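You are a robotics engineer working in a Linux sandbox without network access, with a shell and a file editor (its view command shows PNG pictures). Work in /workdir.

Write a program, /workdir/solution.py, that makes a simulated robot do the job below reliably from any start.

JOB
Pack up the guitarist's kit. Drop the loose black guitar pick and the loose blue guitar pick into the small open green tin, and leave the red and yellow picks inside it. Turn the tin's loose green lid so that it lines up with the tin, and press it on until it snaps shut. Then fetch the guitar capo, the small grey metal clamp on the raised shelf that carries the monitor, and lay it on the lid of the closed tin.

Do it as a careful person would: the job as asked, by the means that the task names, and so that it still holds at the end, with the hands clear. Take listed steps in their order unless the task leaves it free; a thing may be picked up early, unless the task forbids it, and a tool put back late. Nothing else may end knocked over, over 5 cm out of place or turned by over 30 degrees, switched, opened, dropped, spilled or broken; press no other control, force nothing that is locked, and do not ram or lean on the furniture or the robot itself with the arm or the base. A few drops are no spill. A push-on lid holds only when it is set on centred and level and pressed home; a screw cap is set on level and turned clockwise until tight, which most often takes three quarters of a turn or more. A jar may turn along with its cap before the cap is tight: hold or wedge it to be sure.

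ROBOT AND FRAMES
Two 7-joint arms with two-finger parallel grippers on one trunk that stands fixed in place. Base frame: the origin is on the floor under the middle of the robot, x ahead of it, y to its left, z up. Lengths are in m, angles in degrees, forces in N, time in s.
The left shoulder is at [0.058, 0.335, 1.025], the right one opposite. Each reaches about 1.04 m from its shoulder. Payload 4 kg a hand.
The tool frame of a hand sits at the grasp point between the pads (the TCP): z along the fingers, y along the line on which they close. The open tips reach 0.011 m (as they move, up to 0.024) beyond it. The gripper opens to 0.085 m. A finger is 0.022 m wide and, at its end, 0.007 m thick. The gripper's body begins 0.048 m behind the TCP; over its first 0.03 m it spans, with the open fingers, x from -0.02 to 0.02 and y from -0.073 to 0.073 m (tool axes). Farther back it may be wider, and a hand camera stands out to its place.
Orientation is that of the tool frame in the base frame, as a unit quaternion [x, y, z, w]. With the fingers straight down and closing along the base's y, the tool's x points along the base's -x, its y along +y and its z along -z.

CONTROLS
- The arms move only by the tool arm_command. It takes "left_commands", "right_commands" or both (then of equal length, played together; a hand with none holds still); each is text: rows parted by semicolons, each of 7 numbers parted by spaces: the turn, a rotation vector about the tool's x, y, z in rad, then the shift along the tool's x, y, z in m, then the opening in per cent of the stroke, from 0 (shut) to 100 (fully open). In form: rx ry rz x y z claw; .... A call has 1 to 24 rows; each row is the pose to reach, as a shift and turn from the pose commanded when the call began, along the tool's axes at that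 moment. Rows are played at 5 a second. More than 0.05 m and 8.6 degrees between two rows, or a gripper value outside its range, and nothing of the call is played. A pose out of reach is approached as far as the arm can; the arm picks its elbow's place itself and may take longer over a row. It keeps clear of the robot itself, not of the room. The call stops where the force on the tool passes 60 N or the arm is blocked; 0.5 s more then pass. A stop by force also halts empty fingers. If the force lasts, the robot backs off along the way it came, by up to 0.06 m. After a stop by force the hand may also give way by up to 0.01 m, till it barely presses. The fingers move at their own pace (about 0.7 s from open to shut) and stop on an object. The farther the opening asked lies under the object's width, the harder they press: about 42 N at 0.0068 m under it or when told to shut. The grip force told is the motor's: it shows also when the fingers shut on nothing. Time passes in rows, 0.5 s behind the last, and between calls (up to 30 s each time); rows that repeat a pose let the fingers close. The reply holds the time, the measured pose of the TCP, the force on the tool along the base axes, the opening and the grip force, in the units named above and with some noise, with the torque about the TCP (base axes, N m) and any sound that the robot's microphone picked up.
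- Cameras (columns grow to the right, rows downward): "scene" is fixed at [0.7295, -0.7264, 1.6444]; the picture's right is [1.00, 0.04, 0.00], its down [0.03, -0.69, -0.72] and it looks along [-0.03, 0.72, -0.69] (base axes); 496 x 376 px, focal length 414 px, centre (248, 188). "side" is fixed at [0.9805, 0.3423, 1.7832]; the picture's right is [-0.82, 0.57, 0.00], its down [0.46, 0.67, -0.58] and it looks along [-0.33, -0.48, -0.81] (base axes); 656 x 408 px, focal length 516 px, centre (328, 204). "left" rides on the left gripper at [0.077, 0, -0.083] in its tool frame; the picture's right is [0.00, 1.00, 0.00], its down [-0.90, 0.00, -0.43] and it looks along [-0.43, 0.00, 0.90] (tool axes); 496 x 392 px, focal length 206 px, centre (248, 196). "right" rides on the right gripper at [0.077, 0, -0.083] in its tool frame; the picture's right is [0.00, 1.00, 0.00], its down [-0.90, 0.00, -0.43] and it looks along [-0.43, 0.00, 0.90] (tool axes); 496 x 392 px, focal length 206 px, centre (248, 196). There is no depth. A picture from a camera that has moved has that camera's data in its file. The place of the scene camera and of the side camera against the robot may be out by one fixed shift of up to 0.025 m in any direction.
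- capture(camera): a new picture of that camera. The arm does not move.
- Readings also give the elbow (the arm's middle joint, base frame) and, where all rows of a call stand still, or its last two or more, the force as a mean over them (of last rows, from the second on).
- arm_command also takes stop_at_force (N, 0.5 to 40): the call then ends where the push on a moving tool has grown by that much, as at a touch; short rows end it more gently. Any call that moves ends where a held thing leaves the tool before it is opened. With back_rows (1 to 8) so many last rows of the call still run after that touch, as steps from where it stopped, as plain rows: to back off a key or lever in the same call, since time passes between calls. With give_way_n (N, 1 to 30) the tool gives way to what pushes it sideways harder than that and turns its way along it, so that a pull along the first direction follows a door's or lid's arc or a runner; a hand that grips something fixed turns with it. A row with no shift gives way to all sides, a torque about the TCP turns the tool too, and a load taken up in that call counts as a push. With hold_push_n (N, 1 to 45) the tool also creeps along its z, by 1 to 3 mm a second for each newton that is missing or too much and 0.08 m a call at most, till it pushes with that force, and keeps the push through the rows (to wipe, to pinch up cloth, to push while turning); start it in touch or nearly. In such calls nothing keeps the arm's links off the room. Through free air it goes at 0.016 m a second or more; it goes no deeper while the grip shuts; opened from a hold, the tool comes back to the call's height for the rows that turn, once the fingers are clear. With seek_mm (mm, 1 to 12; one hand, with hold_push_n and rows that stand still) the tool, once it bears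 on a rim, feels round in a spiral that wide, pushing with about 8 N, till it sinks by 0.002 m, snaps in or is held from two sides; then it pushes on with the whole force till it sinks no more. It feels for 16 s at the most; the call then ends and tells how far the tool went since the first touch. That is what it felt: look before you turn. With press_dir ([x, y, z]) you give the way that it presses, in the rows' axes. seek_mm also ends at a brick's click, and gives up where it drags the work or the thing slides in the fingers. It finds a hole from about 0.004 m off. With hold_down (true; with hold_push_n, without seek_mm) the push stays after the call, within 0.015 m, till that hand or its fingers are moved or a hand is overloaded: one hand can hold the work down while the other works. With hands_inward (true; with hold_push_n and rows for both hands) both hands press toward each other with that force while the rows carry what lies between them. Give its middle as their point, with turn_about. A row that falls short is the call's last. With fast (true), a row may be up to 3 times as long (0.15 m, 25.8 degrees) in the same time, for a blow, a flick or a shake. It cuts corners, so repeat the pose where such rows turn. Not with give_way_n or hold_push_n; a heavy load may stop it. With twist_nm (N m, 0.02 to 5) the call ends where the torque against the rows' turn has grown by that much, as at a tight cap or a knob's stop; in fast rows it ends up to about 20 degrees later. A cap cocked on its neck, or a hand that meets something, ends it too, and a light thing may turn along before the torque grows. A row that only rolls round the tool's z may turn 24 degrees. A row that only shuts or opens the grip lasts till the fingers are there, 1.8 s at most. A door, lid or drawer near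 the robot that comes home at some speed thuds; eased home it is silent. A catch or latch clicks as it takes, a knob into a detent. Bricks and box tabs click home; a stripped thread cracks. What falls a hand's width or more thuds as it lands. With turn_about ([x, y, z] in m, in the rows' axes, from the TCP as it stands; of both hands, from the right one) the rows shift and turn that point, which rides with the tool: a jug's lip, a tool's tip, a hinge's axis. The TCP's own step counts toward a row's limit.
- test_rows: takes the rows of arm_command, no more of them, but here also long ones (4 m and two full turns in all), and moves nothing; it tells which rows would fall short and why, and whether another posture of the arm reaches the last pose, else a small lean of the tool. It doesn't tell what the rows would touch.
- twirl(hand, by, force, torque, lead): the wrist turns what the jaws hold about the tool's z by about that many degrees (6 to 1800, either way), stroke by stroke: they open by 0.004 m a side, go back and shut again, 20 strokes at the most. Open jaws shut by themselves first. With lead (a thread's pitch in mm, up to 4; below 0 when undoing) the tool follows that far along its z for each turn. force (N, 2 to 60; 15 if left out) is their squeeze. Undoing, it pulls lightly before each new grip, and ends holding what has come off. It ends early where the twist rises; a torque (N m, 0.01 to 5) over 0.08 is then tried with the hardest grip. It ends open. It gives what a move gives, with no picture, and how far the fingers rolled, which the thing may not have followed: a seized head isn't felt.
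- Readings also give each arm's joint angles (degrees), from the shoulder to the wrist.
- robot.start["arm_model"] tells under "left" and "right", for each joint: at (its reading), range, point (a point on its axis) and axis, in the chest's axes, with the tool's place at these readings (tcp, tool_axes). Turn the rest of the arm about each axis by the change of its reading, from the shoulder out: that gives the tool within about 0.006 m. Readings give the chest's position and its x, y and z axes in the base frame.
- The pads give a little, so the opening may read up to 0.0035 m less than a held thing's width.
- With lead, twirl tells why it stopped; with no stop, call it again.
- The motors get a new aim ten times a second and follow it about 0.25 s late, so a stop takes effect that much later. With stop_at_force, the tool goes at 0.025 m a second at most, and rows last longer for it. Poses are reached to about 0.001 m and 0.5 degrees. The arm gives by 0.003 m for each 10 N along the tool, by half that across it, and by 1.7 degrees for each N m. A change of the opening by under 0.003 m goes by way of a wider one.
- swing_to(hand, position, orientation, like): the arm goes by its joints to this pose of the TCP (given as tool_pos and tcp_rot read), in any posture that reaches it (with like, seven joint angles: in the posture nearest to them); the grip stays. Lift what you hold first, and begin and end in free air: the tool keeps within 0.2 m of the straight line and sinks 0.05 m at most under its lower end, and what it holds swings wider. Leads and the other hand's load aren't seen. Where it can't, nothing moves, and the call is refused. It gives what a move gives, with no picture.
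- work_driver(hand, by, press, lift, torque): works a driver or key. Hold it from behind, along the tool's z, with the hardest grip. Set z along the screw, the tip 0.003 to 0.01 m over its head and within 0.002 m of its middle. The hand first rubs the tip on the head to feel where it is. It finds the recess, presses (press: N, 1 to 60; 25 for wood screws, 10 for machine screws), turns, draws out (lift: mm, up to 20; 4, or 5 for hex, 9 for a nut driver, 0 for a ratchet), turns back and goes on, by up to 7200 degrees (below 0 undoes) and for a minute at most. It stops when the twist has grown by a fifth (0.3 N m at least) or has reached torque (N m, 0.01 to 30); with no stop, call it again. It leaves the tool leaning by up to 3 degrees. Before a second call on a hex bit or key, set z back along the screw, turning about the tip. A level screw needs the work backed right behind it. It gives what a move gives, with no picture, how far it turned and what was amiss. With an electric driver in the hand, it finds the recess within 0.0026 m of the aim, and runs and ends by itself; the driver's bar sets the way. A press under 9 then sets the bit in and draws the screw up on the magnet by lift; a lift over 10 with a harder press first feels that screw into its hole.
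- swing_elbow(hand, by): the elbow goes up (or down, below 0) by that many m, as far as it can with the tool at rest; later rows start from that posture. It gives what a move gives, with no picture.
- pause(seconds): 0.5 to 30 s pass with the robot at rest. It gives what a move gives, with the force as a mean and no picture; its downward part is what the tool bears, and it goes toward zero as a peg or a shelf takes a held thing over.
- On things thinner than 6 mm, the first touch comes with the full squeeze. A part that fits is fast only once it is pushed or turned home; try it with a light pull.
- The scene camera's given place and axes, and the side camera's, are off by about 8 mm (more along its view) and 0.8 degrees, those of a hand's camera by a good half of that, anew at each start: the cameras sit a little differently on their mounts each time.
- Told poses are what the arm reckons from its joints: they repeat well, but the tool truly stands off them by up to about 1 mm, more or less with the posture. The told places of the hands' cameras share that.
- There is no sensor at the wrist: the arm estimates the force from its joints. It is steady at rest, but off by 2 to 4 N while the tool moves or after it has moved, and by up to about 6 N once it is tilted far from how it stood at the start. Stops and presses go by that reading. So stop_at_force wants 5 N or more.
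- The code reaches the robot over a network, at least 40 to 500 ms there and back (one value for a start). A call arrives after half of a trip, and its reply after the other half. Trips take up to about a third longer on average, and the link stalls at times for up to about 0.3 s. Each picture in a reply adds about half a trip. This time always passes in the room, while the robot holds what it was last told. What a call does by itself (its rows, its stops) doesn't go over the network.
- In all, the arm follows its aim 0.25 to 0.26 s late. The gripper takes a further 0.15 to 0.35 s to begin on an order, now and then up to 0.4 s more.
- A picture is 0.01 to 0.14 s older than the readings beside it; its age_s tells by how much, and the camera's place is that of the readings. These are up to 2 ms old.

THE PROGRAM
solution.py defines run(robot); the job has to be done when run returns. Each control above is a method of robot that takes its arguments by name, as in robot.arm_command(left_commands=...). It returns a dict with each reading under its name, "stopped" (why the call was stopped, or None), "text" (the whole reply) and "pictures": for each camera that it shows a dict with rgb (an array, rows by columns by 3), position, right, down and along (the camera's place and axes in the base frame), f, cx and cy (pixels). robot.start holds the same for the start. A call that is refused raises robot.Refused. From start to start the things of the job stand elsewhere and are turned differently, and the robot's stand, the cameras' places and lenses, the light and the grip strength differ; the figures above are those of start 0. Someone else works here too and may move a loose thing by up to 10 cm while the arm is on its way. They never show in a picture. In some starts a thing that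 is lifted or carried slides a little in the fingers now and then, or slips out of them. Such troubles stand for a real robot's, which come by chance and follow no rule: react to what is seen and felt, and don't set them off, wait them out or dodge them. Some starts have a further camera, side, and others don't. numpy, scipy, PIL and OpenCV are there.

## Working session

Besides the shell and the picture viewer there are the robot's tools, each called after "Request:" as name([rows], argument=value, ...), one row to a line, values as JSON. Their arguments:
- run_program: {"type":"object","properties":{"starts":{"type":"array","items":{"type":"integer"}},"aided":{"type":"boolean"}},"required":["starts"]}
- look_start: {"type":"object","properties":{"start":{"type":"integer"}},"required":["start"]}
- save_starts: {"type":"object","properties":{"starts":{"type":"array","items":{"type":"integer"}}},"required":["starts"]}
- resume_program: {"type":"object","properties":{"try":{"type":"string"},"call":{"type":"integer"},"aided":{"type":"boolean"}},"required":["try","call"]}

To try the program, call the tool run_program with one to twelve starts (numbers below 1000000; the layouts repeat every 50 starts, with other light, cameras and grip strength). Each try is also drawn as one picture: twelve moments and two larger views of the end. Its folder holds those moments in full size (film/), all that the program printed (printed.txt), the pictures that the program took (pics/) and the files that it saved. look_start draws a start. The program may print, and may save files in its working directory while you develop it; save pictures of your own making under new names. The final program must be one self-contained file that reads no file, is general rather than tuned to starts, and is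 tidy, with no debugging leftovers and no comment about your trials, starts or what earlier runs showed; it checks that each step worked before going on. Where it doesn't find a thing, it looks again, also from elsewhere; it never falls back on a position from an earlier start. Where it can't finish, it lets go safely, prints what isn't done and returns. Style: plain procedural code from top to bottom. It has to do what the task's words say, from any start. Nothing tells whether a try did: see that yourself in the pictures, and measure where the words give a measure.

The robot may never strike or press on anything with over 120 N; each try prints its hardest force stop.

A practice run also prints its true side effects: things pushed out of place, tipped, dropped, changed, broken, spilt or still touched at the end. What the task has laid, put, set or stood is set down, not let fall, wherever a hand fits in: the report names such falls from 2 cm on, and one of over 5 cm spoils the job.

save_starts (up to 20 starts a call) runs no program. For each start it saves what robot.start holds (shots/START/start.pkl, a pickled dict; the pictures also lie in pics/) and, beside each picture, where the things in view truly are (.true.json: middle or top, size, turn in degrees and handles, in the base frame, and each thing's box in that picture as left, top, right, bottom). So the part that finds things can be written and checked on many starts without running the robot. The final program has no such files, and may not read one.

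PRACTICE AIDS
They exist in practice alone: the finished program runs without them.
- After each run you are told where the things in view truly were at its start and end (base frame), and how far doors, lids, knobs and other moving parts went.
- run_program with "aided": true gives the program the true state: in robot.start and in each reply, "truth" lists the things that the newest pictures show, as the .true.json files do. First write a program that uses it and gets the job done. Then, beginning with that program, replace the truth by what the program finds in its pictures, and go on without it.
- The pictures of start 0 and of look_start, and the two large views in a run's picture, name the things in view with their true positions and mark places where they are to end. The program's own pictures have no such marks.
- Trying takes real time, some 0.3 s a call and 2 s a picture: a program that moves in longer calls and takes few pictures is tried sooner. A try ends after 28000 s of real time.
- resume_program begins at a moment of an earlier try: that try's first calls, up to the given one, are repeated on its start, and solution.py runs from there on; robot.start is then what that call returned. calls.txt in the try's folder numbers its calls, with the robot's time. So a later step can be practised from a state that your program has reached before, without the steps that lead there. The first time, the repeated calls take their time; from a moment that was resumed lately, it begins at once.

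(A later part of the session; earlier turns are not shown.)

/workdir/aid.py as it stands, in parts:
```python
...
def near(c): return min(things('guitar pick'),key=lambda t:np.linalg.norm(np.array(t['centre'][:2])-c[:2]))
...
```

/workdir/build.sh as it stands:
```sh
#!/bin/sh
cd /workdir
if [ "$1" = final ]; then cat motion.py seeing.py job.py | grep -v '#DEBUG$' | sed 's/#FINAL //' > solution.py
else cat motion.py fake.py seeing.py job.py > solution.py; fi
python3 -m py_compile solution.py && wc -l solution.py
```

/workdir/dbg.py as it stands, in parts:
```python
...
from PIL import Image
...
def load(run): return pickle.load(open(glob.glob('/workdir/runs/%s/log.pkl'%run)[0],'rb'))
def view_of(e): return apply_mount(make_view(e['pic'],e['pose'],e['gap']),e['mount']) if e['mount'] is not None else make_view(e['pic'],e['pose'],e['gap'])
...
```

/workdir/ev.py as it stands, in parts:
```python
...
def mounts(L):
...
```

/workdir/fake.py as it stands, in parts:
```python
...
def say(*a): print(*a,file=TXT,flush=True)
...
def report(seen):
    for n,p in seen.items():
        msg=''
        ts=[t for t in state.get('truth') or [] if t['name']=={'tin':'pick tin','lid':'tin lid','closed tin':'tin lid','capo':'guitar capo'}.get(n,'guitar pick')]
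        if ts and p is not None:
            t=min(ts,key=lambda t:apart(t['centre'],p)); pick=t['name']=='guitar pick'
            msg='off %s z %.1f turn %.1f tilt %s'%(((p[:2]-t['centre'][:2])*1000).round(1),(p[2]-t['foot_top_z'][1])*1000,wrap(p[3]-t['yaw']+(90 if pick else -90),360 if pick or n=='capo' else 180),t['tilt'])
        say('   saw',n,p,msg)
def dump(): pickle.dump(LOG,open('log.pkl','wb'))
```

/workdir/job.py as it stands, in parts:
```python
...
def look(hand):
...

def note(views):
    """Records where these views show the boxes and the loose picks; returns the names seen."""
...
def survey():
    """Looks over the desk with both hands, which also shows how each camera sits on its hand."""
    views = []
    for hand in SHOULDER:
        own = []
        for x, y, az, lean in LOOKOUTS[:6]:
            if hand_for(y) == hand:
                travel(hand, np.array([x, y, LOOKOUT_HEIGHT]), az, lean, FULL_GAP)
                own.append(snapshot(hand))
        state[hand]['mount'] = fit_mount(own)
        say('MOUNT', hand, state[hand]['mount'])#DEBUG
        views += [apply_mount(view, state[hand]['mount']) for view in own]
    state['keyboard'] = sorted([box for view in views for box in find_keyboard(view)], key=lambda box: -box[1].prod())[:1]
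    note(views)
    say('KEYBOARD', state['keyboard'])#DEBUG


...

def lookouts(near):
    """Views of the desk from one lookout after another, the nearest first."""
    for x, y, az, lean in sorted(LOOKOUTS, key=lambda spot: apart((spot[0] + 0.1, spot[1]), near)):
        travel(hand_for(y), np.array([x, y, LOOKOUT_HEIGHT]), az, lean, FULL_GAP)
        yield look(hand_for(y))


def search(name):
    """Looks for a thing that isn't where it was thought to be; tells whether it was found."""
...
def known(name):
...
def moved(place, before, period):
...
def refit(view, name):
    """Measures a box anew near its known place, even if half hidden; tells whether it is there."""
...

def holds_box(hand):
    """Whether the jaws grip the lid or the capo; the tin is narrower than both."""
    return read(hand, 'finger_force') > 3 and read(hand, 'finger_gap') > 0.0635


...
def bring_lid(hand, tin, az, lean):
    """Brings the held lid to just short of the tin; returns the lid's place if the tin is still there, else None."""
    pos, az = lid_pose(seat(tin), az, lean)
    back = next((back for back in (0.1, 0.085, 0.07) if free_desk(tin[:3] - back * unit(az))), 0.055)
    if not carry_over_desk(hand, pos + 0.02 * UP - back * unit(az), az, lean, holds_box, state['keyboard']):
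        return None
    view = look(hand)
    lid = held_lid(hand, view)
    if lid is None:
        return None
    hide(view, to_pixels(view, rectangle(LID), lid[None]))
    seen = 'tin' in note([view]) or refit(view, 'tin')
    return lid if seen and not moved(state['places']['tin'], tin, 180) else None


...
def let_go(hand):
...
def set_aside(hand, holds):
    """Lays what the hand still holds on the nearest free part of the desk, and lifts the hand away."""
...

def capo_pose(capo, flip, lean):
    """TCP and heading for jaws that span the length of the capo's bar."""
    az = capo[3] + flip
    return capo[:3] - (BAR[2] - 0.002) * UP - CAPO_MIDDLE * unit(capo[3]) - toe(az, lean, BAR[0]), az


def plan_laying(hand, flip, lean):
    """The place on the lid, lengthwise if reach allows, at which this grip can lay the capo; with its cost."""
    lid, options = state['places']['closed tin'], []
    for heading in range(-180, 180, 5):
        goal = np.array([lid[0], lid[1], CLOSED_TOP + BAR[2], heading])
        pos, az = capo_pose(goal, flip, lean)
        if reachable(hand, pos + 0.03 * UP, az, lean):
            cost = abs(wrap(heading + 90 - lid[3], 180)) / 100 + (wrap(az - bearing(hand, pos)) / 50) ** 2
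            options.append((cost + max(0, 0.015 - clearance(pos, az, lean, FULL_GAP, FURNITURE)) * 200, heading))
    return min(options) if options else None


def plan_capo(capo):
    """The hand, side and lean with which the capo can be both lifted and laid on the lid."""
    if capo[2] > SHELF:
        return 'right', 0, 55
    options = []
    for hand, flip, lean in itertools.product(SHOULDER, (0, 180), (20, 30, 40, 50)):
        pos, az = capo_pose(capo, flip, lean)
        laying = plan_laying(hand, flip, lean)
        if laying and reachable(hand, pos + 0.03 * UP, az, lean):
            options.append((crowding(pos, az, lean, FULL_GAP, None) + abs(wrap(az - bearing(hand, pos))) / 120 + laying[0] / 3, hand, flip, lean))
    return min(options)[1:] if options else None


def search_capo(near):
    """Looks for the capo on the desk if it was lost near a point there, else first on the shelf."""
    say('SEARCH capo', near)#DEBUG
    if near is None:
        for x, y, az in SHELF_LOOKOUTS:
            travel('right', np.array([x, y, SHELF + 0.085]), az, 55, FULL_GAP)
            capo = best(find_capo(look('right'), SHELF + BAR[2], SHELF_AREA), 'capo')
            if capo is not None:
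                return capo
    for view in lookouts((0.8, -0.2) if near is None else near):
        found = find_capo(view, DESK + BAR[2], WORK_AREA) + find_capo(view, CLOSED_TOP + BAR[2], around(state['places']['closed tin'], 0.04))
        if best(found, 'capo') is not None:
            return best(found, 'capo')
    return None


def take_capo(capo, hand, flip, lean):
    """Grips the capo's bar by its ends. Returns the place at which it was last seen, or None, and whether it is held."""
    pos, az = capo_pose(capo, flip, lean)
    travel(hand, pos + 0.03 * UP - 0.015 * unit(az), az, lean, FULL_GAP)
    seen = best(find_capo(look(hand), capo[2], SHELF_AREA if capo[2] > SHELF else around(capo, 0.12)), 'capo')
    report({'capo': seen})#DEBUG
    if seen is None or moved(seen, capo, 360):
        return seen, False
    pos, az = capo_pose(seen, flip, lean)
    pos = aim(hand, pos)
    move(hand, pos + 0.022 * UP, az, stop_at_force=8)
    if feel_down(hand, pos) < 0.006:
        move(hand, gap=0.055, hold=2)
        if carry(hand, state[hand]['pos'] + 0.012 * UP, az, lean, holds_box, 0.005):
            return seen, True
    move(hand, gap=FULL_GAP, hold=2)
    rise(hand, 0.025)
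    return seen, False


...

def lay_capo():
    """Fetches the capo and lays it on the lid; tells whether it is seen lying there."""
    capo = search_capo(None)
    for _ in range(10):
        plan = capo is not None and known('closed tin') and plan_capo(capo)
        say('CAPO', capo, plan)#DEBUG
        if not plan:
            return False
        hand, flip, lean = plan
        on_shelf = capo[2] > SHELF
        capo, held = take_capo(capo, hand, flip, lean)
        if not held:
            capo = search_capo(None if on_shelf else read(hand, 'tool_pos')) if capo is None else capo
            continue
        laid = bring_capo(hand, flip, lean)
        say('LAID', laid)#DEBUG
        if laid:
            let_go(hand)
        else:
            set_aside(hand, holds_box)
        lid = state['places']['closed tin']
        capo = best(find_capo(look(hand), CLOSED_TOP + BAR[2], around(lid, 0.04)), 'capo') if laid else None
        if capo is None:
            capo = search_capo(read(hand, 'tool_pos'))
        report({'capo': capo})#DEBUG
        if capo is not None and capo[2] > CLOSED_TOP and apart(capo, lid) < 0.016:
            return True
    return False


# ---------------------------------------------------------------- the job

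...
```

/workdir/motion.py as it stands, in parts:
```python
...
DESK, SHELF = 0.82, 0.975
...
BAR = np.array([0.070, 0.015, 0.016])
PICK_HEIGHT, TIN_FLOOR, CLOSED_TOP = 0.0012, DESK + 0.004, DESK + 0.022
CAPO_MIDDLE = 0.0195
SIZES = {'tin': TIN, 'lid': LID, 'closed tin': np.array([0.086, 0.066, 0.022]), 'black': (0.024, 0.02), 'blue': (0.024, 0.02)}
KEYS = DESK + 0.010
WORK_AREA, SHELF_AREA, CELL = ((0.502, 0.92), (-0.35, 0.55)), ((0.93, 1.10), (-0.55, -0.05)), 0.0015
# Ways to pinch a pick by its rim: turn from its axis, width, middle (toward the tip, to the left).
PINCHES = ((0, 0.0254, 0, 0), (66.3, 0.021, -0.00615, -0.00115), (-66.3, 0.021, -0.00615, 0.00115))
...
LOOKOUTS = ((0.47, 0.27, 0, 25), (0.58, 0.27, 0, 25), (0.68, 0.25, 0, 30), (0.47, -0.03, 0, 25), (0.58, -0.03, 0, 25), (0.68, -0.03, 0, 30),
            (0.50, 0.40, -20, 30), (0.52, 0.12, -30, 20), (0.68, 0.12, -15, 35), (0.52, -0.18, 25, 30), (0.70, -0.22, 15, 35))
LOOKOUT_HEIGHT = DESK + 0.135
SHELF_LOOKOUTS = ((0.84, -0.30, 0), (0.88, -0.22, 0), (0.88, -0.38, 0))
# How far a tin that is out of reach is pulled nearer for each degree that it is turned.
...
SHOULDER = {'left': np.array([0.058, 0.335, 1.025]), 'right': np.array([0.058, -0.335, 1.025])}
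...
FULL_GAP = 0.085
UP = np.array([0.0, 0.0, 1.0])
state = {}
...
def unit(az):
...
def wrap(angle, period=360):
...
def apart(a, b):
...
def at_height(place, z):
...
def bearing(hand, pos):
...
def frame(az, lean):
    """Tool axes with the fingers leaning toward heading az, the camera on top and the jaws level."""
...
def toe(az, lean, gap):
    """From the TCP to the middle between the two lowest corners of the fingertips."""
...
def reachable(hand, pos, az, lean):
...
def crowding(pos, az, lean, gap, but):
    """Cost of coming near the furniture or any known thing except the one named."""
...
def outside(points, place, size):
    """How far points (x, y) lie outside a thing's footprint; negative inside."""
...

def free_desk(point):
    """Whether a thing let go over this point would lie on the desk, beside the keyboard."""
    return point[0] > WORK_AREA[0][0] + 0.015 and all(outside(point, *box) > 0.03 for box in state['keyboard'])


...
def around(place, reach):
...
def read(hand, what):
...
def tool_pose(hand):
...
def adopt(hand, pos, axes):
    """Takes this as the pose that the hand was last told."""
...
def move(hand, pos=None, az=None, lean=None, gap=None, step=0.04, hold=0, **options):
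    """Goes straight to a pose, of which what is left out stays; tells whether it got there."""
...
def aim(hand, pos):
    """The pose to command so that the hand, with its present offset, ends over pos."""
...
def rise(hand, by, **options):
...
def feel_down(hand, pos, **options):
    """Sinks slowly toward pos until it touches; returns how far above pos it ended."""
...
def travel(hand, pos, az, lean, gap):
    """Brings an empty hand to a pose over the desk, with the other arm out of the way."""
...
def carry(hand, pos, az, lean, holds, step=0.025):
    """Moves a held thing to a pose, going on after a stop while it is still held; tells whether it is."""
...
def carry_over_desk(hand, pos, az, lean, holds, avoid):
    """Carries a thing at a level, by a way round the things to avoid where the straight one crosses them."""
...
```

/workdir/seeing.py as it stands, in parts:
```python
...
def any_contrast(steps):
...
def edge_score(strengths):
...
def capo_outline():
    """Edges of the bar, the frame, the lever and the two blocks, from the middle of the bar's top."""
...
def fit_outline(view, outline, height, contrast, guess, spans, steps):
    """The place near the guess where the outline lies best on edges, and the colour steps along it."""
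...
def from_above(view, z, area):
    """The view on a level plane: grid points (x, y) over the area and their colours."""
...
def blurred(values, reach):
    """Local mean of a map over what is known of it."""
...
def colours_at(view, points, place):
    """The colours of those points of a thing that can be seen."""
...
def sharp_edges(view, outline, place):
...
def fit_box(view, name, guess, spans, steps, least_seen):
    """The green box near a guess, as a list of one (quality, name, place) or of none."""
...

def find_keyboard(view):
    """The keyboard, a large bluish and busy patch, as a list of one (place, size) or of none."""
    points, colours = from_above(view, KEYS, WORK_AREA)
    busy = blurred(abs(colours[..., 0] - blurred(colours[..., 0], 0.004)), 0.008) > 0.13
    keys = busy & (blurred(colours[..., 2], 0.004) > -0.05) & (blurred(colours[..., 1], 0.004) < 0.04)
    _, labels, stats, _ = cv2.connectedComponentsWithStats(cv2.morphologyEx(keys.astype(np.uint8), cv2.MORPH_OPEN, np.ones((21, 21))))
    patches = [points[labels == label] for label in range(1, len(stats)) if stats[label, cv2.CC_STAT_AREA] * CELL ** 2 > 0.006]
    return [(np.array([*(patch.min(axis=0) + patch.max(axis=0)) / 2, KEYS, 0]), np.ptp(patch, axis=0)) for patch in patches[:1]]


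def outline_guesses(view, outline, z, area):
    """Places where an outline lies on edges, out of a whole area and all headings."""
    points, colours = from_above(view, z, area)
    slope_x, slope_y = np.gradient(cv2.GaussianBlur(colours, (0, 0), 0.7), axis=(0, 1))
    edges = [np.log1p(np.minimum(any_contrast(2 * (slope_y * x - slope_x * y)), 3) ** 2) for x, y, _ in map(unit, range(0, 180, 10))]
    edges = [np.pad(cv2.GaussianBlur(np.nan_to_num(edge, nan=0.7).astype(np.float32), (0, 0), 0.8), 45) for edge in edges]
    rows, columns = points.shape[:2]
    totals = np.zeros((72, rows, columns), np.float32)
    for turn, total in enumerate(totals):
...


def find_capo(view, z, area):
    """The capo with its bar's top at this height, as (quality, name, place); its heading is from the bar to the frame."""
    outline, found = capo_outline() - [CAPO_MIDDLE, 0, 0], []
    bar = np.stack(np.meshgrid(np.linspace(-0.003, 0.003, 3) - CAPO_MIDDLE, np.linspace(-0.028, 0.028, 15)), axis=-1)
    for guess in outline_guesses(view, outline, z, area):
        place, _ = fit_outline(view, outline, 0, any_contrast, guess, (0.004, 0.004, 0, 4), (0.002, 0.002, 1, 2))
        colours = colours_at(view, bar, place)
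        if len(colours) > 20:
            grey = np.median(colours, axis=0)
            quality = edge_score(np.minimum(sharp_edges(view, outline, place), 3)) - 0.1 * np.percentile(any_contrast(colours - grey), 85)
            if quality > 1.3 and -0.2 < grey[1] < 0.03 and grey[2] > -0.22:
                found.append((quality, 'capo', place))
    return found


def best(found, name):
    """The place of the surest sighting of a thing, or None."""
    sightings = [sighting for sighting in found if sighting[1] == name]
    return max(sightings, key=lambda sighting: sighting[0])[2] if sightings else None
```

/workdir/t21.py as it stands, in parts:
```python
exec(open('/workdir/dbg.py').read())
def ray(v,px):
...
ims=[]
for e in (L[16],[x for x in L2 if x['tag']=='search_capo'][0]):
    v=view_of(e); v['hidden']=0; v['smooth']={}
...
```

View /workdir/v/a.png

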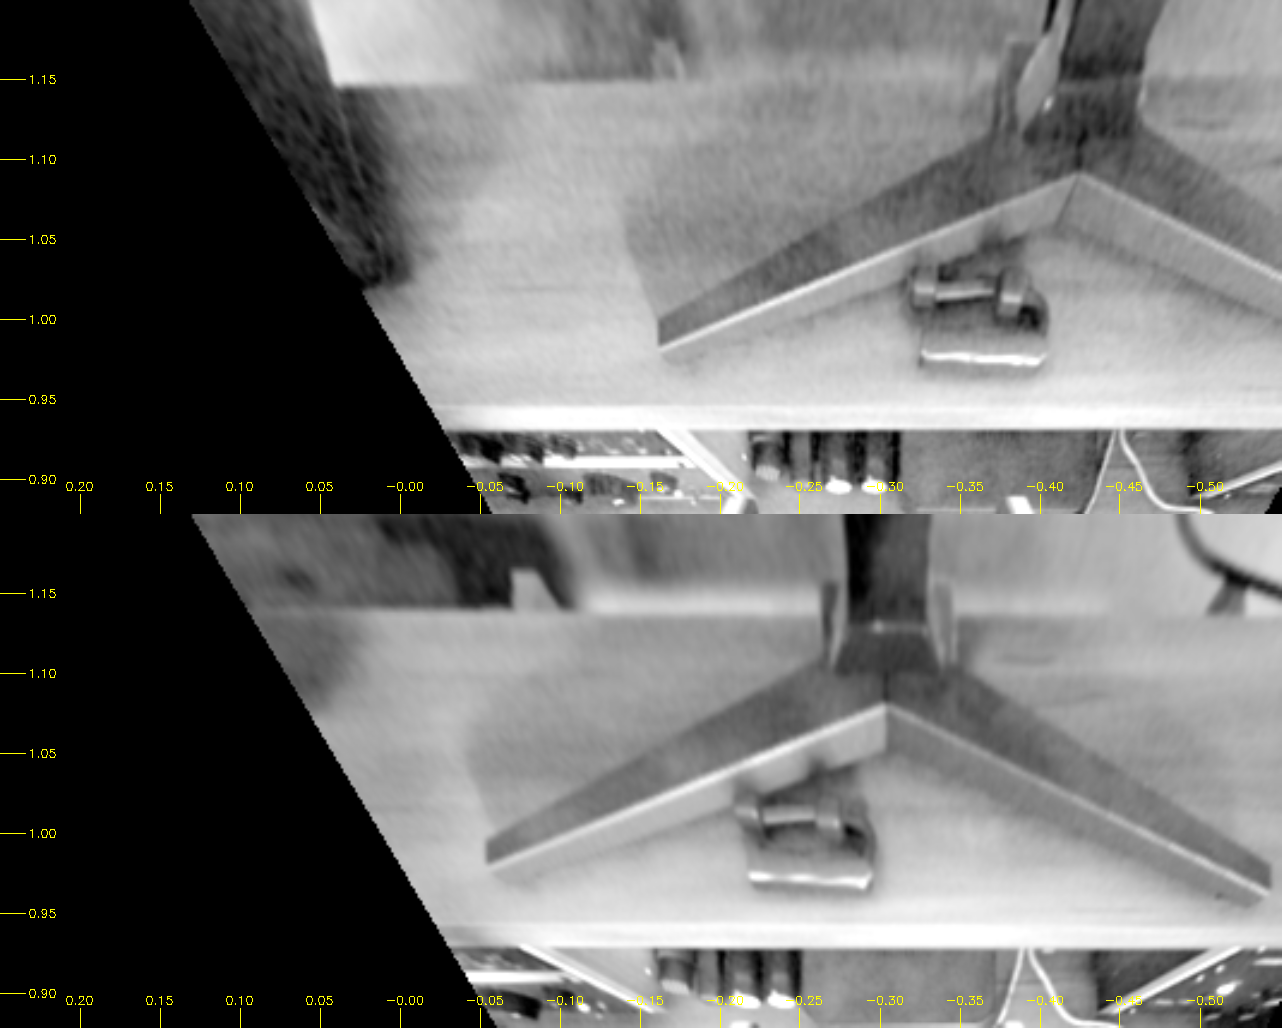

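```bash
cd /workdir && nproc && cat > t22.py <<'E'
exec(open('/workdir/dbg.py').read())
from multiprocessing import Pool
import time
def cands(view,z,area):
    out=[]
    bar = np.stack(np.meshgrid(np.linspace(-0.003, 0.003, 3) - CAPO_MIDDLE, np.linspace(-0.028, 0.028, 15)), axis=-1)
    for side in (1,-1):
        outline=(capo_outline() - [CAPO_MIDDLE, 0, 0])*[1,side,1]
        for guess in outline_guesses(view, outline, z, area):
            place, _ = fit_outline(view, outline, 0, any_contrast, guess, (0.004, 0.004, 0, 4), (0.002, 0.002, 1, 2))
            colours = colours_at(view, bar, place)
            if len(colours) > 20:
                grey = np.median(colours, axis=0); un=np.percentile(any_contrast(colours - grey), 85)
                q = edge_score(np.minimum(sharp_edges(view, outline, place), 3)) - 0.1 * un
                mid=colours_at(view,np.stack([np.full(29,-CAPO_MIDDLE),np.linspace(-0.028,0.028,29)],-1),place)
                rough=np.abs(np.diff(mid[:,0])).mean() if len(mid)>5 else 9
                if q > 1.2 and -0.2 < grey[1] < 0.03 and grey[2] > -0.22: out.append((q,side,un,rough,grey[0],place))
    return out
def job(a):
    f,i=a; L=pickle.load(open(f,'rb')); e=L[i]; mounts={x['hand']:x['mount'] for x in L if x['mount'] is not None}; e['mount']=mounts[e['hand']]
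    v=view_of(e); t=[t for t in e['truth'] or [] if t['name']=='guitar capo']; t0=time.time()
    if e['tag']=='survey' or e['tag']=='lookouts': z,area=DESK+BAR[2],((0.502,0.95),(-0.5,0.55))
    elif not t: return []
    elif t[0]['centre'][2]>0.95: z,area=SHELF+BAR[2],SHELF_AREA
    elif t[0]['centre'][2]>0.848: z,area=CLOSED_TOP+BAR[2],around(t[0]['centre'],0.04)
    else: z,area=DESK+BAR[2]+0.005,around(t[0]['centre'],0.12)
    c=cands(v,z,area)
    return [(f[5:17],i,e['tag'],bool(t) and apart(p,t[0]['centre'])<0.012 and abs(wrap(p[3]-t[0]['yaw']-90))<12,q,s,un,ro,g,p,time.time()-t0) for q,s,un,ro,g,p in c]
jobs=[]
for f in sorted(glob.glob('runs/02[14]*/log.pkl')):
    L=pickle.load(open(f,'rb'))
    jobs+=[(f,i) for i,e in enumerate(L) if e['tag'] in('search_capo','take_capo','lay_capo') or i==5 or (e['tag']=='lookouts' and '69' in f)]
R=sum(Pool(4).map(job,jobs),[]); pickle.dump(R,open('capo_stats.pkl','wb'))
import collections
G=collections.defaultdict(list)
for r in R: G[(r[2],r[3],r[5])].append([r[4],r[6],r[7],r[8],r[10]])
for k,g in sorted(G.items()):
    g=np.array(g); print(k,len(g),'q',np.percentile(g[:,0],[0,50,100]).round(2),'un',np.percentile(g[:,1],[0,50,100]).round(1),'rough',np.percentile(g[:,2],[0,10,50,100]).round(3),'t %.1f'%g[:,4].max())
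E
OMP_NUM_THREADS=1 python3 t22.py
```

```text
2
('lay_capo', np.True_, -1) 7 q [1.22 1.23 1.37] un [0.9 1.4 1.8] rough [0.012 0.012 0.018 0.037] t 0.3
('lay_capo', np.True_, 1) 22 q [1.34 1.55 1.71] un [0.8 1.9 4.1] rough [0.011 0.016 0.022 0.037] t 0.4
('lookouts', np.False_, -1) 20 q [1.21 1.37 1.61] un [4.3 6.  8.6] rough [0.18  0.236 0.299 0.565] t 4.3
('lookouts', np.False_, 1) 16 q [1.22 1.31 1.6 ] un [5.4 6.2 8.5] rough [0.234 0.245 0.332 0.614] t 4.3
('lookouts', np.True_, -1) 1 q [1.36 1.36 1.36] un [3.2 3.2 3.2] rough [0.028 0.028 0.028 0.028] t 4.3
('lookouts', np.True_, 1) 1 q [1.6 1.6 1.6] un [3.2 3.2 3.2] rough [0.028 0.028 0.028 0.028] t 4.3
('search_capo', np.True_, -1) 4 q [1.22 1.29 1.34] un [1.9 2.2 2.5] rough [0.007 0.007 0.01  0.011] t 0.9
('search_capo', np.True_, 1) 22 q [1.44 1.62 1.76] un [1.3 1.8 4. ] rough [0.007 0.009 0.011 0.026] t 1.2
('survey', np.False_, -1) 342 q [1.2  1.36 1.97] un [0.6 5.5 8.8] rough [0.013 0.192 0.285 0.599] t 5.0
('survey', np.False_, 1) 322 q [1.2  1.35 1.89] un [0.6 5.6 8.3] rough [0.012 0.176 0.315 0.577] t 5.0
('take_capo', np.False_, -1) 55 q [1.21 1.26 1.6 ] un [0.2 2.3 5.7] rough [0.003 0.004 0.176 0.715] t 2.8
('take_capo', np.False_, 1) 59 q [1.21 1.33 1.61] un [0.4 2.8 6.4] rough [0.003 0.004 0.277 0.657] t 2.8
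('take_capo', np.True_, -1) 25 q [1.36 1.42 1.51] un [0.2 0.5 1.6] rough [0.003 0.004 0.005 0.022] t 2.0
('take_capo', np.True_, 1) 32 q [1.22 1.89 1.97] un [0.2 0.5 1.6] rough [0.003 0.003 0.006 0.033] t 2.0
```

```bash
cd /workdir && python3 - <<'E'
import pickle,numpy as np
np.set_printoptions(precision=3,suppress=True)
R=pickle.load(open('capo_stats.pkl','rb'))
F=[r for r in R if not r[3] and r[7]<0.07]
F.sort(key=lambda r:-(r[4]+0.1*r[6]))
for r in F[:24]: print(r[0],r[1],r[2],'q %.2f side %d un %.1f rough %.3f grey %.1f'%r[4:9],r[9])
T=[r for r in R if r[3] and r[5]==1]
print(sorted(round(float(r[4]+0.1*r[6]),2) for r in T))
E
```

```text
024_start73/ 5 survey q 1.97 side -1 un 0.8 rough 0.013 grey 2.8 [ 0.728 -0.218  0.836 -1.125]
021_start66/ 5 survey q 1.84 side 1 un 1.8 rough 0.057 grey 3.1 [ 0.726 -0.263  0.836 -1.625]
021_start66/ 5 survey q 1.84 side -1 un 1.6 rough 0.042 grey 3.1 [ 0.727 -0.25   0.836 -0.062]
021_start62/ 5 survey q 1.89 side 1 un 0.6 rough 0.012 grey 3.0 [ 0.729 -0.256  0.836  0.625]
021_start63/ 5 survey q 1.88 side -1 un 0.6 rough 0.017 grey 2.9 [ 0.731 -0.268  0.836 -0.375]
021_start62/ 5 survey q 1.88 side -1 un 0.7 rough 0.014 grey 3.0 [ 0.729 -0.221  0.836 -0.188]
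024_start81/ 5 survey q 1.68 side 1 un 1.2 rough 0.065 grey 2.9 [ 0.729 -0.222  0.836 -1.375]
024_start69/ 19 take_capo q 1.61 side 1 un 1.5 rough 0.062 grey 3.5 [ 0.739 -0.26   0.841 -2.125]
024_start69/ 22 take_capo q 1.56 side 1 un 1.2 rough 0.042 grey 3.4 [ 0.739 -0.278  0.841 -0.812]
024_start79/ 5 survey q 1.57 side 1 un 1.0 rough 0.041 grey 2.8 [ 0.73  -0.263  0.836  0.375]
024_start69/ 22 take_capo q 1.53 side -1 un 1.2 rough 0.042 grey 3.5 [ 0.737 -0.288  0.841  0.125]
024_start69/ 22 take_capo q 1.52 side -1 un 1.2 rough 0.046 grey 3.4 [ 0.737 -0.273  0.841 -1.5  ]
024_start69/ 23 take_capo q 1.42 side 1 un 1.4 rough 0.021 grey 4.8 [  0.796  -0.277   0.841 118.75 ]
024_start69/ 25 take_capo q 1.36 side -1 un 1.5 rough 0.021 grey 4.9 [  0.809  -0.27    0.841 120.25 ]
024_start69/ 23 take_capo q 1.30 side -1 un 1.7 rough 0.023 grey 4.8 [  0.795  -0.277   0.841 118.125]
021_start63/ 20 take_capo q 1.43 side -1 un 0.2 rough 0.003 grey 4.9 [  0.938  -0.385   0.991 173.812]
024_start70/ 22 take_capo q 1.42 side -1 un 0.3 rough 0.004 grey 4.9 [  0.937  -0.386   0.991 177.375]
024_start69/ 25 take_capo q 1.27 side 1 un 1.5 rough 0.021 grey 4.9 [  0.809  -0.27    0.841 120.   ]
024_start69/ 17 take_capo q 1.36 side 1 un 0.6 rough 0.010 grey 4.8 [  0.949  -0.358   0.991 176.875]
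024_start81/ 19 take_capo q 1.37 side 1 un 0.4 rough 0.004 grey 4.9 [  0.948  -0.257   0.991 176.5  ]
024_start76/ 19 take_capo q 1.36 side 1 un 0.5 rough 0.005 grey 4.9 [  0.948  -0.356   0.991 176.312]
021_start54/ 25 take_capo q 1.35 side 1 un 0.5 rough 0.009 grey 4.7 [  0.949  -0.286   0.991 174.625]
021_start66/ 18 take_capo q 1.31 side 1 un 1.0 rough 0.009 grey 4.8 [  0.947  -0.306   0.991 175.312]
024_start72/ 18 take_capo q 1.32 side -1 un 0.8 rough 0.005 grey 4.9 [  0.948  -0.308   0.991 175.688]
[1.27, 1.29, 1.59, 1.62, 1.63, 1.65, 1.66, 1.67, 1.68, 1.69, 1.71, 1.71, 1.73, 1.74, 1.74, 1.74, 1.75, 1.76, 1.76, 1.77, 1.78, 1.79, 1.79, 1.79, 1.79, 1.79, 1.79, 1.8, 1.81, 1.81, 1.82, 1.82, 1.82, 1.83, 1.83, 1.83, 1.83, 1.84, 1.84, 1.84, 1.85, 1.86, 1.86, 1.87, 1.87, 1.88, 1.88, 1.89, 1.89, 1.89, 1.89, 1.9, 1.9, 1.9, 1.91, 1.91, 1.92, 1.92, 1.93, 1.93, 1.93, 1.93, 1.94, 1.95, 1.95, 1.95, 1.96, 1.96, 1.97, 1.97, 1.98, 1.98, 1.98, 1.98, 2.0, 2.0, 2.01]
```

```bash
cd /workdir && python3 - <<'E'
exec(open('/workdir/dbg.py').read())
R=pickle.load(open('capo_stats.pkl','rb')); C={}
def med(r):
    k=r[0].rstrip('/')
    if k not in C: C[k]=load(k)
    return np.median(np.log(C[k][r[1]]['pic']['rgb'].astype(float)+8).mean(-1))
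for tag in ('search_capo','take_capo','lay_capo'):
    print(tag,np.sort([r[8]-med(r) for r in R if r[3] and r[5]==1 and r[2]==tag]).round(1))
print('false',np.sort([r[8]-med(r) for r in R if not r[3] and r[7]<0.12 and r[9][0]<0.78]).round(1))
E
```

```text
search_capo [-0.3 -0.2 -0.2 -0.2 -0.2 -0.2 -0.2 -0.2 -0.2 -0.1 -0.1 -0.1 -0.1 -0.1 -0.1 -0.  -0.   0.   0.   0.   0.3  0.3]
take_capo [0.7 0.8 0.8 0.8 0.8 0.9 0.9 0.9 0.9 0.9 0.9 0.9 0.9 0.9 0.9 0.9 0.9 0.9 0.9 0.9 1.  1.  1.  1.  1.  1.  1.  1.  1.  1.1 1.1 1.2]
lay_capo [-0.5 -0.3 -0.3 -0.3 -0.3 -0.3 -0.2 -0.2 -0.2 -0.2 -0.2 -0.2 -0.2 -0.2 -0.2 -0.2 -0.1 -0.1 -0.  -0.  -0.   0.2]
false [-1.2 -1.2 -1.2 -1.1 -1.1 -1.1 -1.1 -1.1 -1.1 -0.9 -0.6 -0.5 -0.5 -0.5 -0.5]
```

```bash
cd /workdir && grep -h "^CAPO" runs/020_start57/trace.txt runs/021_start54/trace.txt runs/021_start63/trace.txt runs/024_start70/trace.txt; cp job.py job_024.py; cp seeing.py seeing_024.py; cp motion.py motion_024.py; python3 - <<'E'
def sub(s,a,b):
    assert s.count(a)==1,(s.count(a),a); return s.replace(a,b)
m=open('motion.py').read()
m=sub(m,"KEYS = DESK + 0.010\n","KEYS, KEYBOARD_LENGTH = DESK + 0.011, 0.44\n")
m=sub(m,"CAPO_MIDDLE = 0.0195\n","CAPO_MIDDLE, CAPO_WIDTH = 0.0195, 0.048\n")
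m=sub(m,"WORK_AREA, SHELF_AREA, CELL = ((0.502, 0.92), (-0.35, 0.55)), ((0.93, 1.10), (-0.55, -0.05)), 0.0015\n",
"WORK_AREA, WHOLE_DESK, SHELF_AREA = ((0.502, 0.92), (-0.35, 0.55)), ((0.502, 0.96), (-0.55, 0.55)), ((0.93, 1.10), (-0.55, 0.05))\nCELL = 0.0015\n")
m=sub(m,"(0.52, -0.18, 25, 30), (0.70, -0.22, 15, 35))","(0.52, -0.18, 25, 30), (0.70, -0.22, 15, 35),\n            (0.72, -0.34, -10, 35))")
m=sub(m,"SHELF_LOOKOUTS = ((0.84, -0.30, 0), (0.88, -0.22, 0), (0.88, -0.38, 0))","SHELF_LOOKOUTS = ((0.84, -0.30), (0.87, -0.16), (0.88, -0.38))")
m=sub(m,"def free_desk(point):","""def on_keys(point, margin):
    return any(outside(point, *box) < margin for box in state['keyboard'])


def free_desk(point):""")
m=sub(m,"and all(outside(point, *box) > 0.03 for box in state['keyboard'])","and not on_keys(point, 0.03)")
open('motion.py','w').write(m)

s=open('seeing.py').read()
i,j=s.index("def find_keyboard"),s.index("def outline_guesses")
s=s[:i]+'''def key_patches(view):
    """The points (x, y) of each large bluish and busy patch on the desk."""
    points, colours = from_above(view, KEYS, WORK_AREA)
    busy = blurred(abs(colours[..., 0] - blurred(colours[..., 0], 0.004)), 0.008) > 0.13
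    keys = busy & (blurred(colours[..., 2], 0.004) > -0.05) & (blurred(colours[..., 1], 0.004) < 0.04)
    count, labels = cv2.connectedComponents(cv2.morphologyEx(keys.astype(np.uint8), cv2.MORPH_OPEN, np.ones((21, 21))))
    patches = [points[labels == label] for label in range(1, count)]
    return [patch for patch in patches if len(patch) * CELL ** 2 > 0.006]


def find_keyboard(views):
    """The keyboard, of which the left end shows, as a list of one (place, size) or of none."""
    patches = [patch for view in views for patch in key_patches(view)]
    if not patches:
        return []
    patch = max(patches, key=len)
    (near, _), (far, left) = patch.min(axis=0), patch.max(axis=0)
    return [(np.array([(near + far) / 2, left - KEYBOARD_LENGTH / 2, KEYS, 0]), (far - near, KEYBOARD_LENGTH))]


'''+s[j:]
i,j=s.index("def find_capo"),s.index("def best(")
s=s[:i]+'''def find_capo(view, z, area):
    """The capo, either side up, with its bar's top at this height; its heading is from the bar to the frame."""
    bar = np.array([(across - CAPO_MIDDLE, along) for across in (-0.003, 0, 0.003) for along in np.linspace(-0.028, 0.028, 29)])
    dim, found = np.median(view['image'][..., 0]) - 0.35, []
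    for side in (1, -1):
        outline = (capo_outline() - [CAPO_MIDDLE, 0, 0]) * [1, side, 1]
        for guess in outline_guesses(view, outline, z, area):
            place, _ = fit_outline(view, outline, 0, any_contrast, guess, (0.004, 0.004, 0, 4), (0.002, 0.002, 1, 2))
            colours = colours_at(view, bar, place)
            if len(colours) < 40 or abs(np.diff(colours[:, 0])).mean() > 0.1:
                continue
            grey = np.median(colours, axis=0)
            quality = (edge_score(np.minimum(sharp_edges(view, outline, place), 3))
                       - 0.1 * np.percentile(any_contrast(colours - grey), 85))
            space_bar = on_keys(place, 0) and grey[0] < dim
            if quality > 1.3 and -0.2 < grey[1] < 0.03 and grey[2] > -0.22 and not space_bar:
                found.append((quality, 'capo', place))
    return found


'''+s[j:]
open('seeing.py','w').write(s)

s=open('job.py').read()
s=sub(s,"    state['keyboard'] = sorted([box for view in views for box in find_keyboard(view)], key=lambda box: -box[1].prod())[:1]\n","    state['keyboard'] = find_keyboard(views)\n")
s=sub(s,"""    seen = 'tin' in note([view]) or refit(view, 'tin')
    return lid if seen and not moved(state['places']['tin'], tin, 180) else None
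""","""    if fit_box(view, 'tin', tin, (0.003, 0.003, 0, 2), (0.0015, 0.0015, 1, 1), 0.35):
        return lid
    seen = 'tin' in note([view]) or refit(view, 'tin')
    return lid if seen and not moved(state['places']['tin'], tin, 180) else None
""")
i,j=s.index("def capo_pose"),s.index("def plan_laying")
s=s[:i]+'''def capo_pose(capo, flip, lean):
    """TCP and heading for jaws that span the length of the capo's bar or, a quarter turn on, the capo's width."""
    az = capo[3] + flip
    middle, span = (-CAPO_MIDDLE, BAR[0]) if flip % 180 == 0 else (-0.0025, CAPO_WIDTH)
    return capo[:3] - (BAR[2] - 0.002) * UP + middle * unit(capo[3]) - toe(az, lean, span), az


def holds_capo(hand):
    return read(hand, 'finger_force') > 3 and read(hand, 'finger_gap') > 0.035


'''+s[j:]
i,j=s.index("def plan_capo"),s.index("# ---------------------------------------------------------------- the job")
s=s[:i]+'''def plan_capo(capo):
    """The hand, side and lean with which the capo can be both lifted and laid on the lid."""
    options = []
    for hand, flip, lean in itertools.product(SHOULDER, (0, 90, 180, 270), (55, 62) if capo[2] > SHELF else (20, 30, 40, 50, 58)):
        pos, az = capo_pose(capo, flip, lean)
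        laying = reachable(hand, pos + 0.03 * UP, az, lean) and plan_laying(hand, flip, lean)
        if laying:
            cost = crowding(pos, az, lean, FULL_GAP, None) + abs(wrap(az - bearing(hand, pos))) / 120 + laying[0] / 3
            options.append((cost + lean / 20 * (lean > 55), hand, flip, lean))
    return min(options)[1:] if options else None


def capo_on_shelf(view):
    return best(find_capo(view, SHELF + BAR[2], SHELF_AREA), 'capo')


def capo_below(view, area):
    """The place of a capo that lies on the closed tin or, within an area, on the desk or the keys; or None."""
    on_lid = find_capo(view, CLOSED_TOP + BAR[2], around(state['places']['closed tin'], 0.04))
    capo = best(on_lid + find_capo(view, DESK + BAR[2], area), 'capo')
    if capo is not None and on_keys(capo, 0.01):
        capo[2] = KEYS + BAR[2] + 0.002
    return capo


def search_capo(near):
    """Looks for the capo round a point: on the shelf if the point is that high, then on the desk."""
    say('SEARCH capo', near)#DEBUG
    if near[2] > SHELF:
        for x, y in SHELF_LOOKOUTS:
            travel('right', np.array([x, y, SHELF + 0.085]), 0, 55, FULL_GAP)
            capo = capo_on_shelf(look('right'))
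            if capo is not None:
                return capo
    for view in lookouts(near):
        capo = capo_below(view, WHOLE_DESK)
        if capo is not None:
            return capo
    return None


def take_capo(capo, hand, flip, lean):
    """Grips the capo and lifts it. Returns the place at which it was last seen, or None, and whether it is held."""
    pos, az = capo_pose(capo, flip, lean)
    travel(hand, pos + 0.03 * UP - 0.015 * unit(az), az, lean, FULL_GAP)
    seen = capo_on_shelf(look(hand)) if capo[2] > SHELF else capo_below(look(hand), around(capo, 0.12))
    report({'capo': seen})#DEBUG
    if seen is None or moved(seen, capo, 360):
        return seen, False
    pos, az = capo_pose(seen, flip, lean)
    pos = aim(hand, pos)
    move(hand, pos + 0.022 * UP, az, stop_at_force=8)
    if feel_down(hand, pos) < 0.006:
        move(hand, gap=0.055 if flip % 180 == 0 else 0.03, hold=2)
        if carry(hand, state[hand]['pos'] + 0.012 * UP, az, lean, holds_capo, 0.005):
            return seen, True
    move(hand, gap=FULL_GAP, hold=2)
    rise(hand, 0.025)
    return seen, False


def leave_shelf(hand, lean):
    """Carries the capo along the monitor's foot and off the shelf beyond the keyboard's end; tells whether it is still held."""
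    x, y, z = state[hand]['pos']
    beyond = max([y] + [place[1] + size[1] / 2 + 0.06 for place, size in state['keyboard']])
    return (carry(hand, np.array([min(x, 0.945), y, z]), None, lean, holds_capo)
            and carry(hand, np.array([0.845, beyond, z]), 0, lean, holds_capo))


def bring_capo(hand, flip, lean):
    """Carries the held capo to the closed tin and lowers it onto the lid; tells whether it rests there."""
    low = capo_pose(np.array([0, 0, CLOSED_TOP + BAR[2], 0]), flip, lean)[0][2] + 0.016
    arm = state[hand]
    if arm['pos'][2] > SHELF and not leave_shelf(hand, lean):
        return False
    if not carry(hand, at_height(arm['pos'], low), None, lean, holds_capo):
        return False
    for _ in range(4):
        expected, laying = state['places']['closed tin'], plan_laying(hand, flip, lean)
        if laying is None:
            return False
        pos, az = capo_pose(np.array([expected[0], expected[1], CLOSED_TOP + BAR[2], laying[1]]), flip, lean)
        if not carry_over_desk(hand, at_height(pos - 0.1 * unit(az), low), az, lean, holds_capo, state['keyboard']):
            return False
        view = look(hand)
        if 'closed tin' not in note([view]) and not refit(view, 'closed tin'):
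            carry(hand, arm['pos'] - 0.07 * unit(az), az, lean, holds_capo)
            if 'closed tin' not in note([look(hand)]):
                return False
        if apart(state['places']['closed tin'], expected) < 0.012:
            pos = pos + at_height(state['places']['closed tin'] - expected, 0)
            if not carry(hand, at_height(pos, low), az, lean, holds_capo):
                return False
            # A drooping capo touches early and is levelled by the second push.
            return any(feel_down(hand, pos - 0.006 * UP) < 0.01 for _ in range(3))
    return False


def lay_capo():
    """Fetches the capo and lays it on the lid; tells whether it is seen lying there."""
    capo = search_capo(np.array([0.9, -0.3, SHELF + BAR[2]]))
    for _ in range(12):
        plan = capo is not None and known('closed tin') and plan_capo(capo)
        say('CAPO', capo, plan)#DEBUG
        if not plan:
            return False
        hand, flip, lean = plan
        capo, held = take_capo(capo, hand, flip, lean)
        if not held:
            capo = search_capo(read(hand, 'tool_pos')) if capo is None else capo
            continue
        laid = bring_capo(hand, flip, lean)
        say('LAID', laid)#DEBUG
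        if laid:
            let_go(hand)
        else:
            set_aside(hand, holds_capo)
        lid = state['places']['closed tin']
        capo = capo_below(look(hand), around(lid, 0.12)) if laid else None
        if capo is None:
            capo = search_capo(read(hand, 'tool_pos'))
        report({'capo': capo})#DEBUG
        if capo is not None and capo[2] == CLOSED_TOP + BAR[2] and apart(capo, lid) < 0.016:
            return True
    return False


'''+s[j:]
s=s.replace("holds_box","holds_lid").replace('"""Whether the jaws grip the lid or the capo; the tin is narrower than both."""','"""Whether the jaws grip the lid; the tin is narrower."""')
open('job.py','w').write(s)
E
./build.sh
```

```text
CAPO [  0.9894  -0.259    0.991  357.    ] ('right', 0, 55)
CAPO [  0.9805  -0.2881   0.991  356.75  ] ('right', 0, 55)
CAPO [ 0.9895 -0.2608  0.991  -2.6875] ('right', 0, 55)
CAPO [  0.9874  -0.2904   0.991  353.8125] ('right', 0, 55)
CAPO [ 0.9909 -0.361   0.991  -2.8125] ('right', 0, 55)
CAPO [  0.9767  -0.3891   0.991  352.875 ] ('right', 0, 55)
CAPO [ 0.9899 -0.3596  0.991  -1.9375] ('right', 0, 55)
CAPO [  0.9761  -0.3869   0.991  357.    ] ('right', 0, 55)
1221 solution.py
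```

```bash
cd /workdir && python3 - <<'E'
def sub(s,a,b):
    assert s.count(a)==1,(s.count(a),a); return s.replace(a,b)
s=open('job.py').read()
i,j=s.index("def lay_capo"),s.index("# ---------------------------------------------------------------- the job")
s=s[:i]+'''def lay_capo():
    """Fetches the capo and lays it on the lid; tells whether it is seen lying there."""
    capo = search_capo(np.array([0.9, -0.3, SHELF + BAR[2]]))
    for _ in range(12):
        plan = None if capo is None else plan_capo(capo)
        say('CAPO', capo, plan)#DEBUG
        if plan is None:
            return False
        hand, flip, lean = plan
        capo, held = take_capo(capo, hand, flip, lean)
        if held and bring_capo(hand, flip, lean):
            say('LAID', True)#DEBUG
            let_go(hand)
            capo = capo_below(look(hand), around(state['places']['closed tin'], 0.12))
        elif held:
            say('LAID', False)#DEBUG
            capo, tin_missed = None, holds_capo(hand)
            set_aside(hand, holds_capo)
            if tin_missed and not search('closed tin'):
                return False
        if capo is None:
            capo = search_capo(read(hand, 'tool_pos'))
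        report({'capo': capo})#DEBUG
        if capo is not None and capo[2] == CLOSED_TOP + BAR[2] and apart(capo, state['places']['closed tin']) < 0.016:
            return True
    return False


'''+s[j:]
open('job.py','w').write(s)
E
cat > e13.py <<'E'

def run(robot):
    state.update(robot=robot, reply=robot.start, places={}, keyboard=[], loose=[], cover='closed tin', lid_handled=False, snapped=False, turned=0)
    for hand in SHOULDER:
        state[hand] = {'gap': FULL_GAP, 'parked': False}
        adopt(hand, *tool_pose(hand))
    try:
        survey()
        print('laid', lay_capo())
    finally: dump()
E
cat > exp.sh <<'E'
#!/bin/sh
cd /workdir; cat motion.py fake.py seeing.py job.py $1 > solution.py; python3 -m py_compile solution.py
E
cat > tr.sh <<'E'
#!/bin/sh
sed 's/np.float64//g; s/{.stop_at_force.: \([0-9]*\)}/s\1/; s/; the commanded pose is now the measured one//; s/err \[[^]]*\]//; s/stopped in row/row/' | cut -c1-${1:-170}
E
chmod +x exp.sh tr.sh; ./exp.sh e13.py; grep -n capture runs/024_start69/calls.txt | sed -n 15,18p
```

```text
63:63 132.0 s capture
75:75 154.2 s capture
79:79 163.2 s capture
81:81 165.9 s capture
```

Request:
resume_program(try="024_start69", call=75, aided=true)

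```text
start 69: the program ran to its end; ended at 356 s after 105 calls; force stops 0; side effects: capo was dropped, not set down; picture: runs/025_start69/film.png
truly, at the start (base frame, m): guitar pick middle [0.543, -0.126, 0.821], turned 87.0 degrees; pick tin middle [0.574, 0.046, 0.83], turned 4.0 degrees; guitar pick middle [0.685, 0.013, 0.821], turned -73.0 degrees; guitar capo middle [0.988, -0.358, 0.987], turned -93.0 degrees; tin lid middle [0.63, 0.15, 0.824], turned -90.0 degrees; guitar pick middle [0.575, 0.065, 0.825], turned 94.0 degrees; guitar pick middle [0.577, 0.029, 0.825], turned 94.0 degrees; fn key middle [0.71, -0.203, 0.827], slid to -0.0 (shut 0.0, open 0.002); alt key middle [0.71, -0.226, 0.827], slid to -0.0 (shut 0.0, open 0.002); ctrl key middle [0.71, -0.178, 0.827], slid to -0.0 (shut 0.0, open 0.002)
truly, at the end (base frame, m): guitar pick middle [0.583, 0.042, 0.825], turned 34.0 degrees; pick tin middle [0.583, 0.041, 0.83], turned 3.0 degrees; guitar pick middle [0.583, 0.04, 0.826], turned -27.0 degrees; guitar capo middle [0.7, -0.169, 0.836], turned 173.0 degrees; tin lid middle [0.583, 0.041, 0.838], turned -177.0 degrees; alt key middle [0.71, -0.226, 0.827], slid to -0.0 (shut 0.0, open 0.002); fn key middle [0.71, -0.203, 0.827], slid to -0.0 (shut 0.0, open 0.002); letter z key middle [0.728, -0.215, 0.827], slid to -0.0 (shut 0.0, open 0.002); letter x key middle [0.728, -0.233, 0.827], slid to -0.0 (shut 0.0, open 0.002); letter c key middle [0.728, -0.252, 0.827], slid to -0.0 (shut 0.0, open 0.002); ctrl key middle [0.71, -0.178, 0.827], slid to -0.0 (shut 0.0, open 0.002); letter s key middle [0.747, -0.224, 0.827], slid to -0.0 (shut 0.0, open 0.002); shift key middle [0.728, -0.185, 0.827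], slid to -0.0 (shut 0.0, open 0.002); letter a key middle [0.747, -0.206, 0.827], slid to -0.0 (shut 0.0, open 0.002); letter d key middle [0.747, -0.242, 0.827], slid to -0.0 (shut 0.0, open 0.002); letter v key middle [0.728, -0.27, 0.827], slid to -0.0 (shut 0.0, open 0.002)
truly, parts that move: fn key slides from 0 (shut) to 2 (open) mm: -0 at the start, -0 to -0 on the way, -0 at the end; alt key slides from 0 (shut) to 2 (open) mm: -0 at the start, -0 to -0 on the way, -0 at the end; ctrl key slides from 0 (shut) to 2 (open) mm: -0 at the start, -0 to -0 on the way, -0 at the end; second ctrl key slides from 0 (shut) to 2 (open) mm: -0 at the start, -0 to -0 on the way, -0 at the end; second fn key slides from 0 (shut) to 2 (open) mm: -0 at the start, -0 to -0 on the way, -0 at the end; menu key slides from 0 (shut) to 2 (open) mm: -0 at the start, -0 to -0 on the way, -0 at the end; keypad zero key slides from 0 (shut) to 2 (open) mm: -0 at the start, -0 to -0 on the way, -0 at the end; second alt key slides from 0 (shut) to 2 (open) mm: -0 at the start, -0 to -0 on the way, -0 at the end
laid False
```

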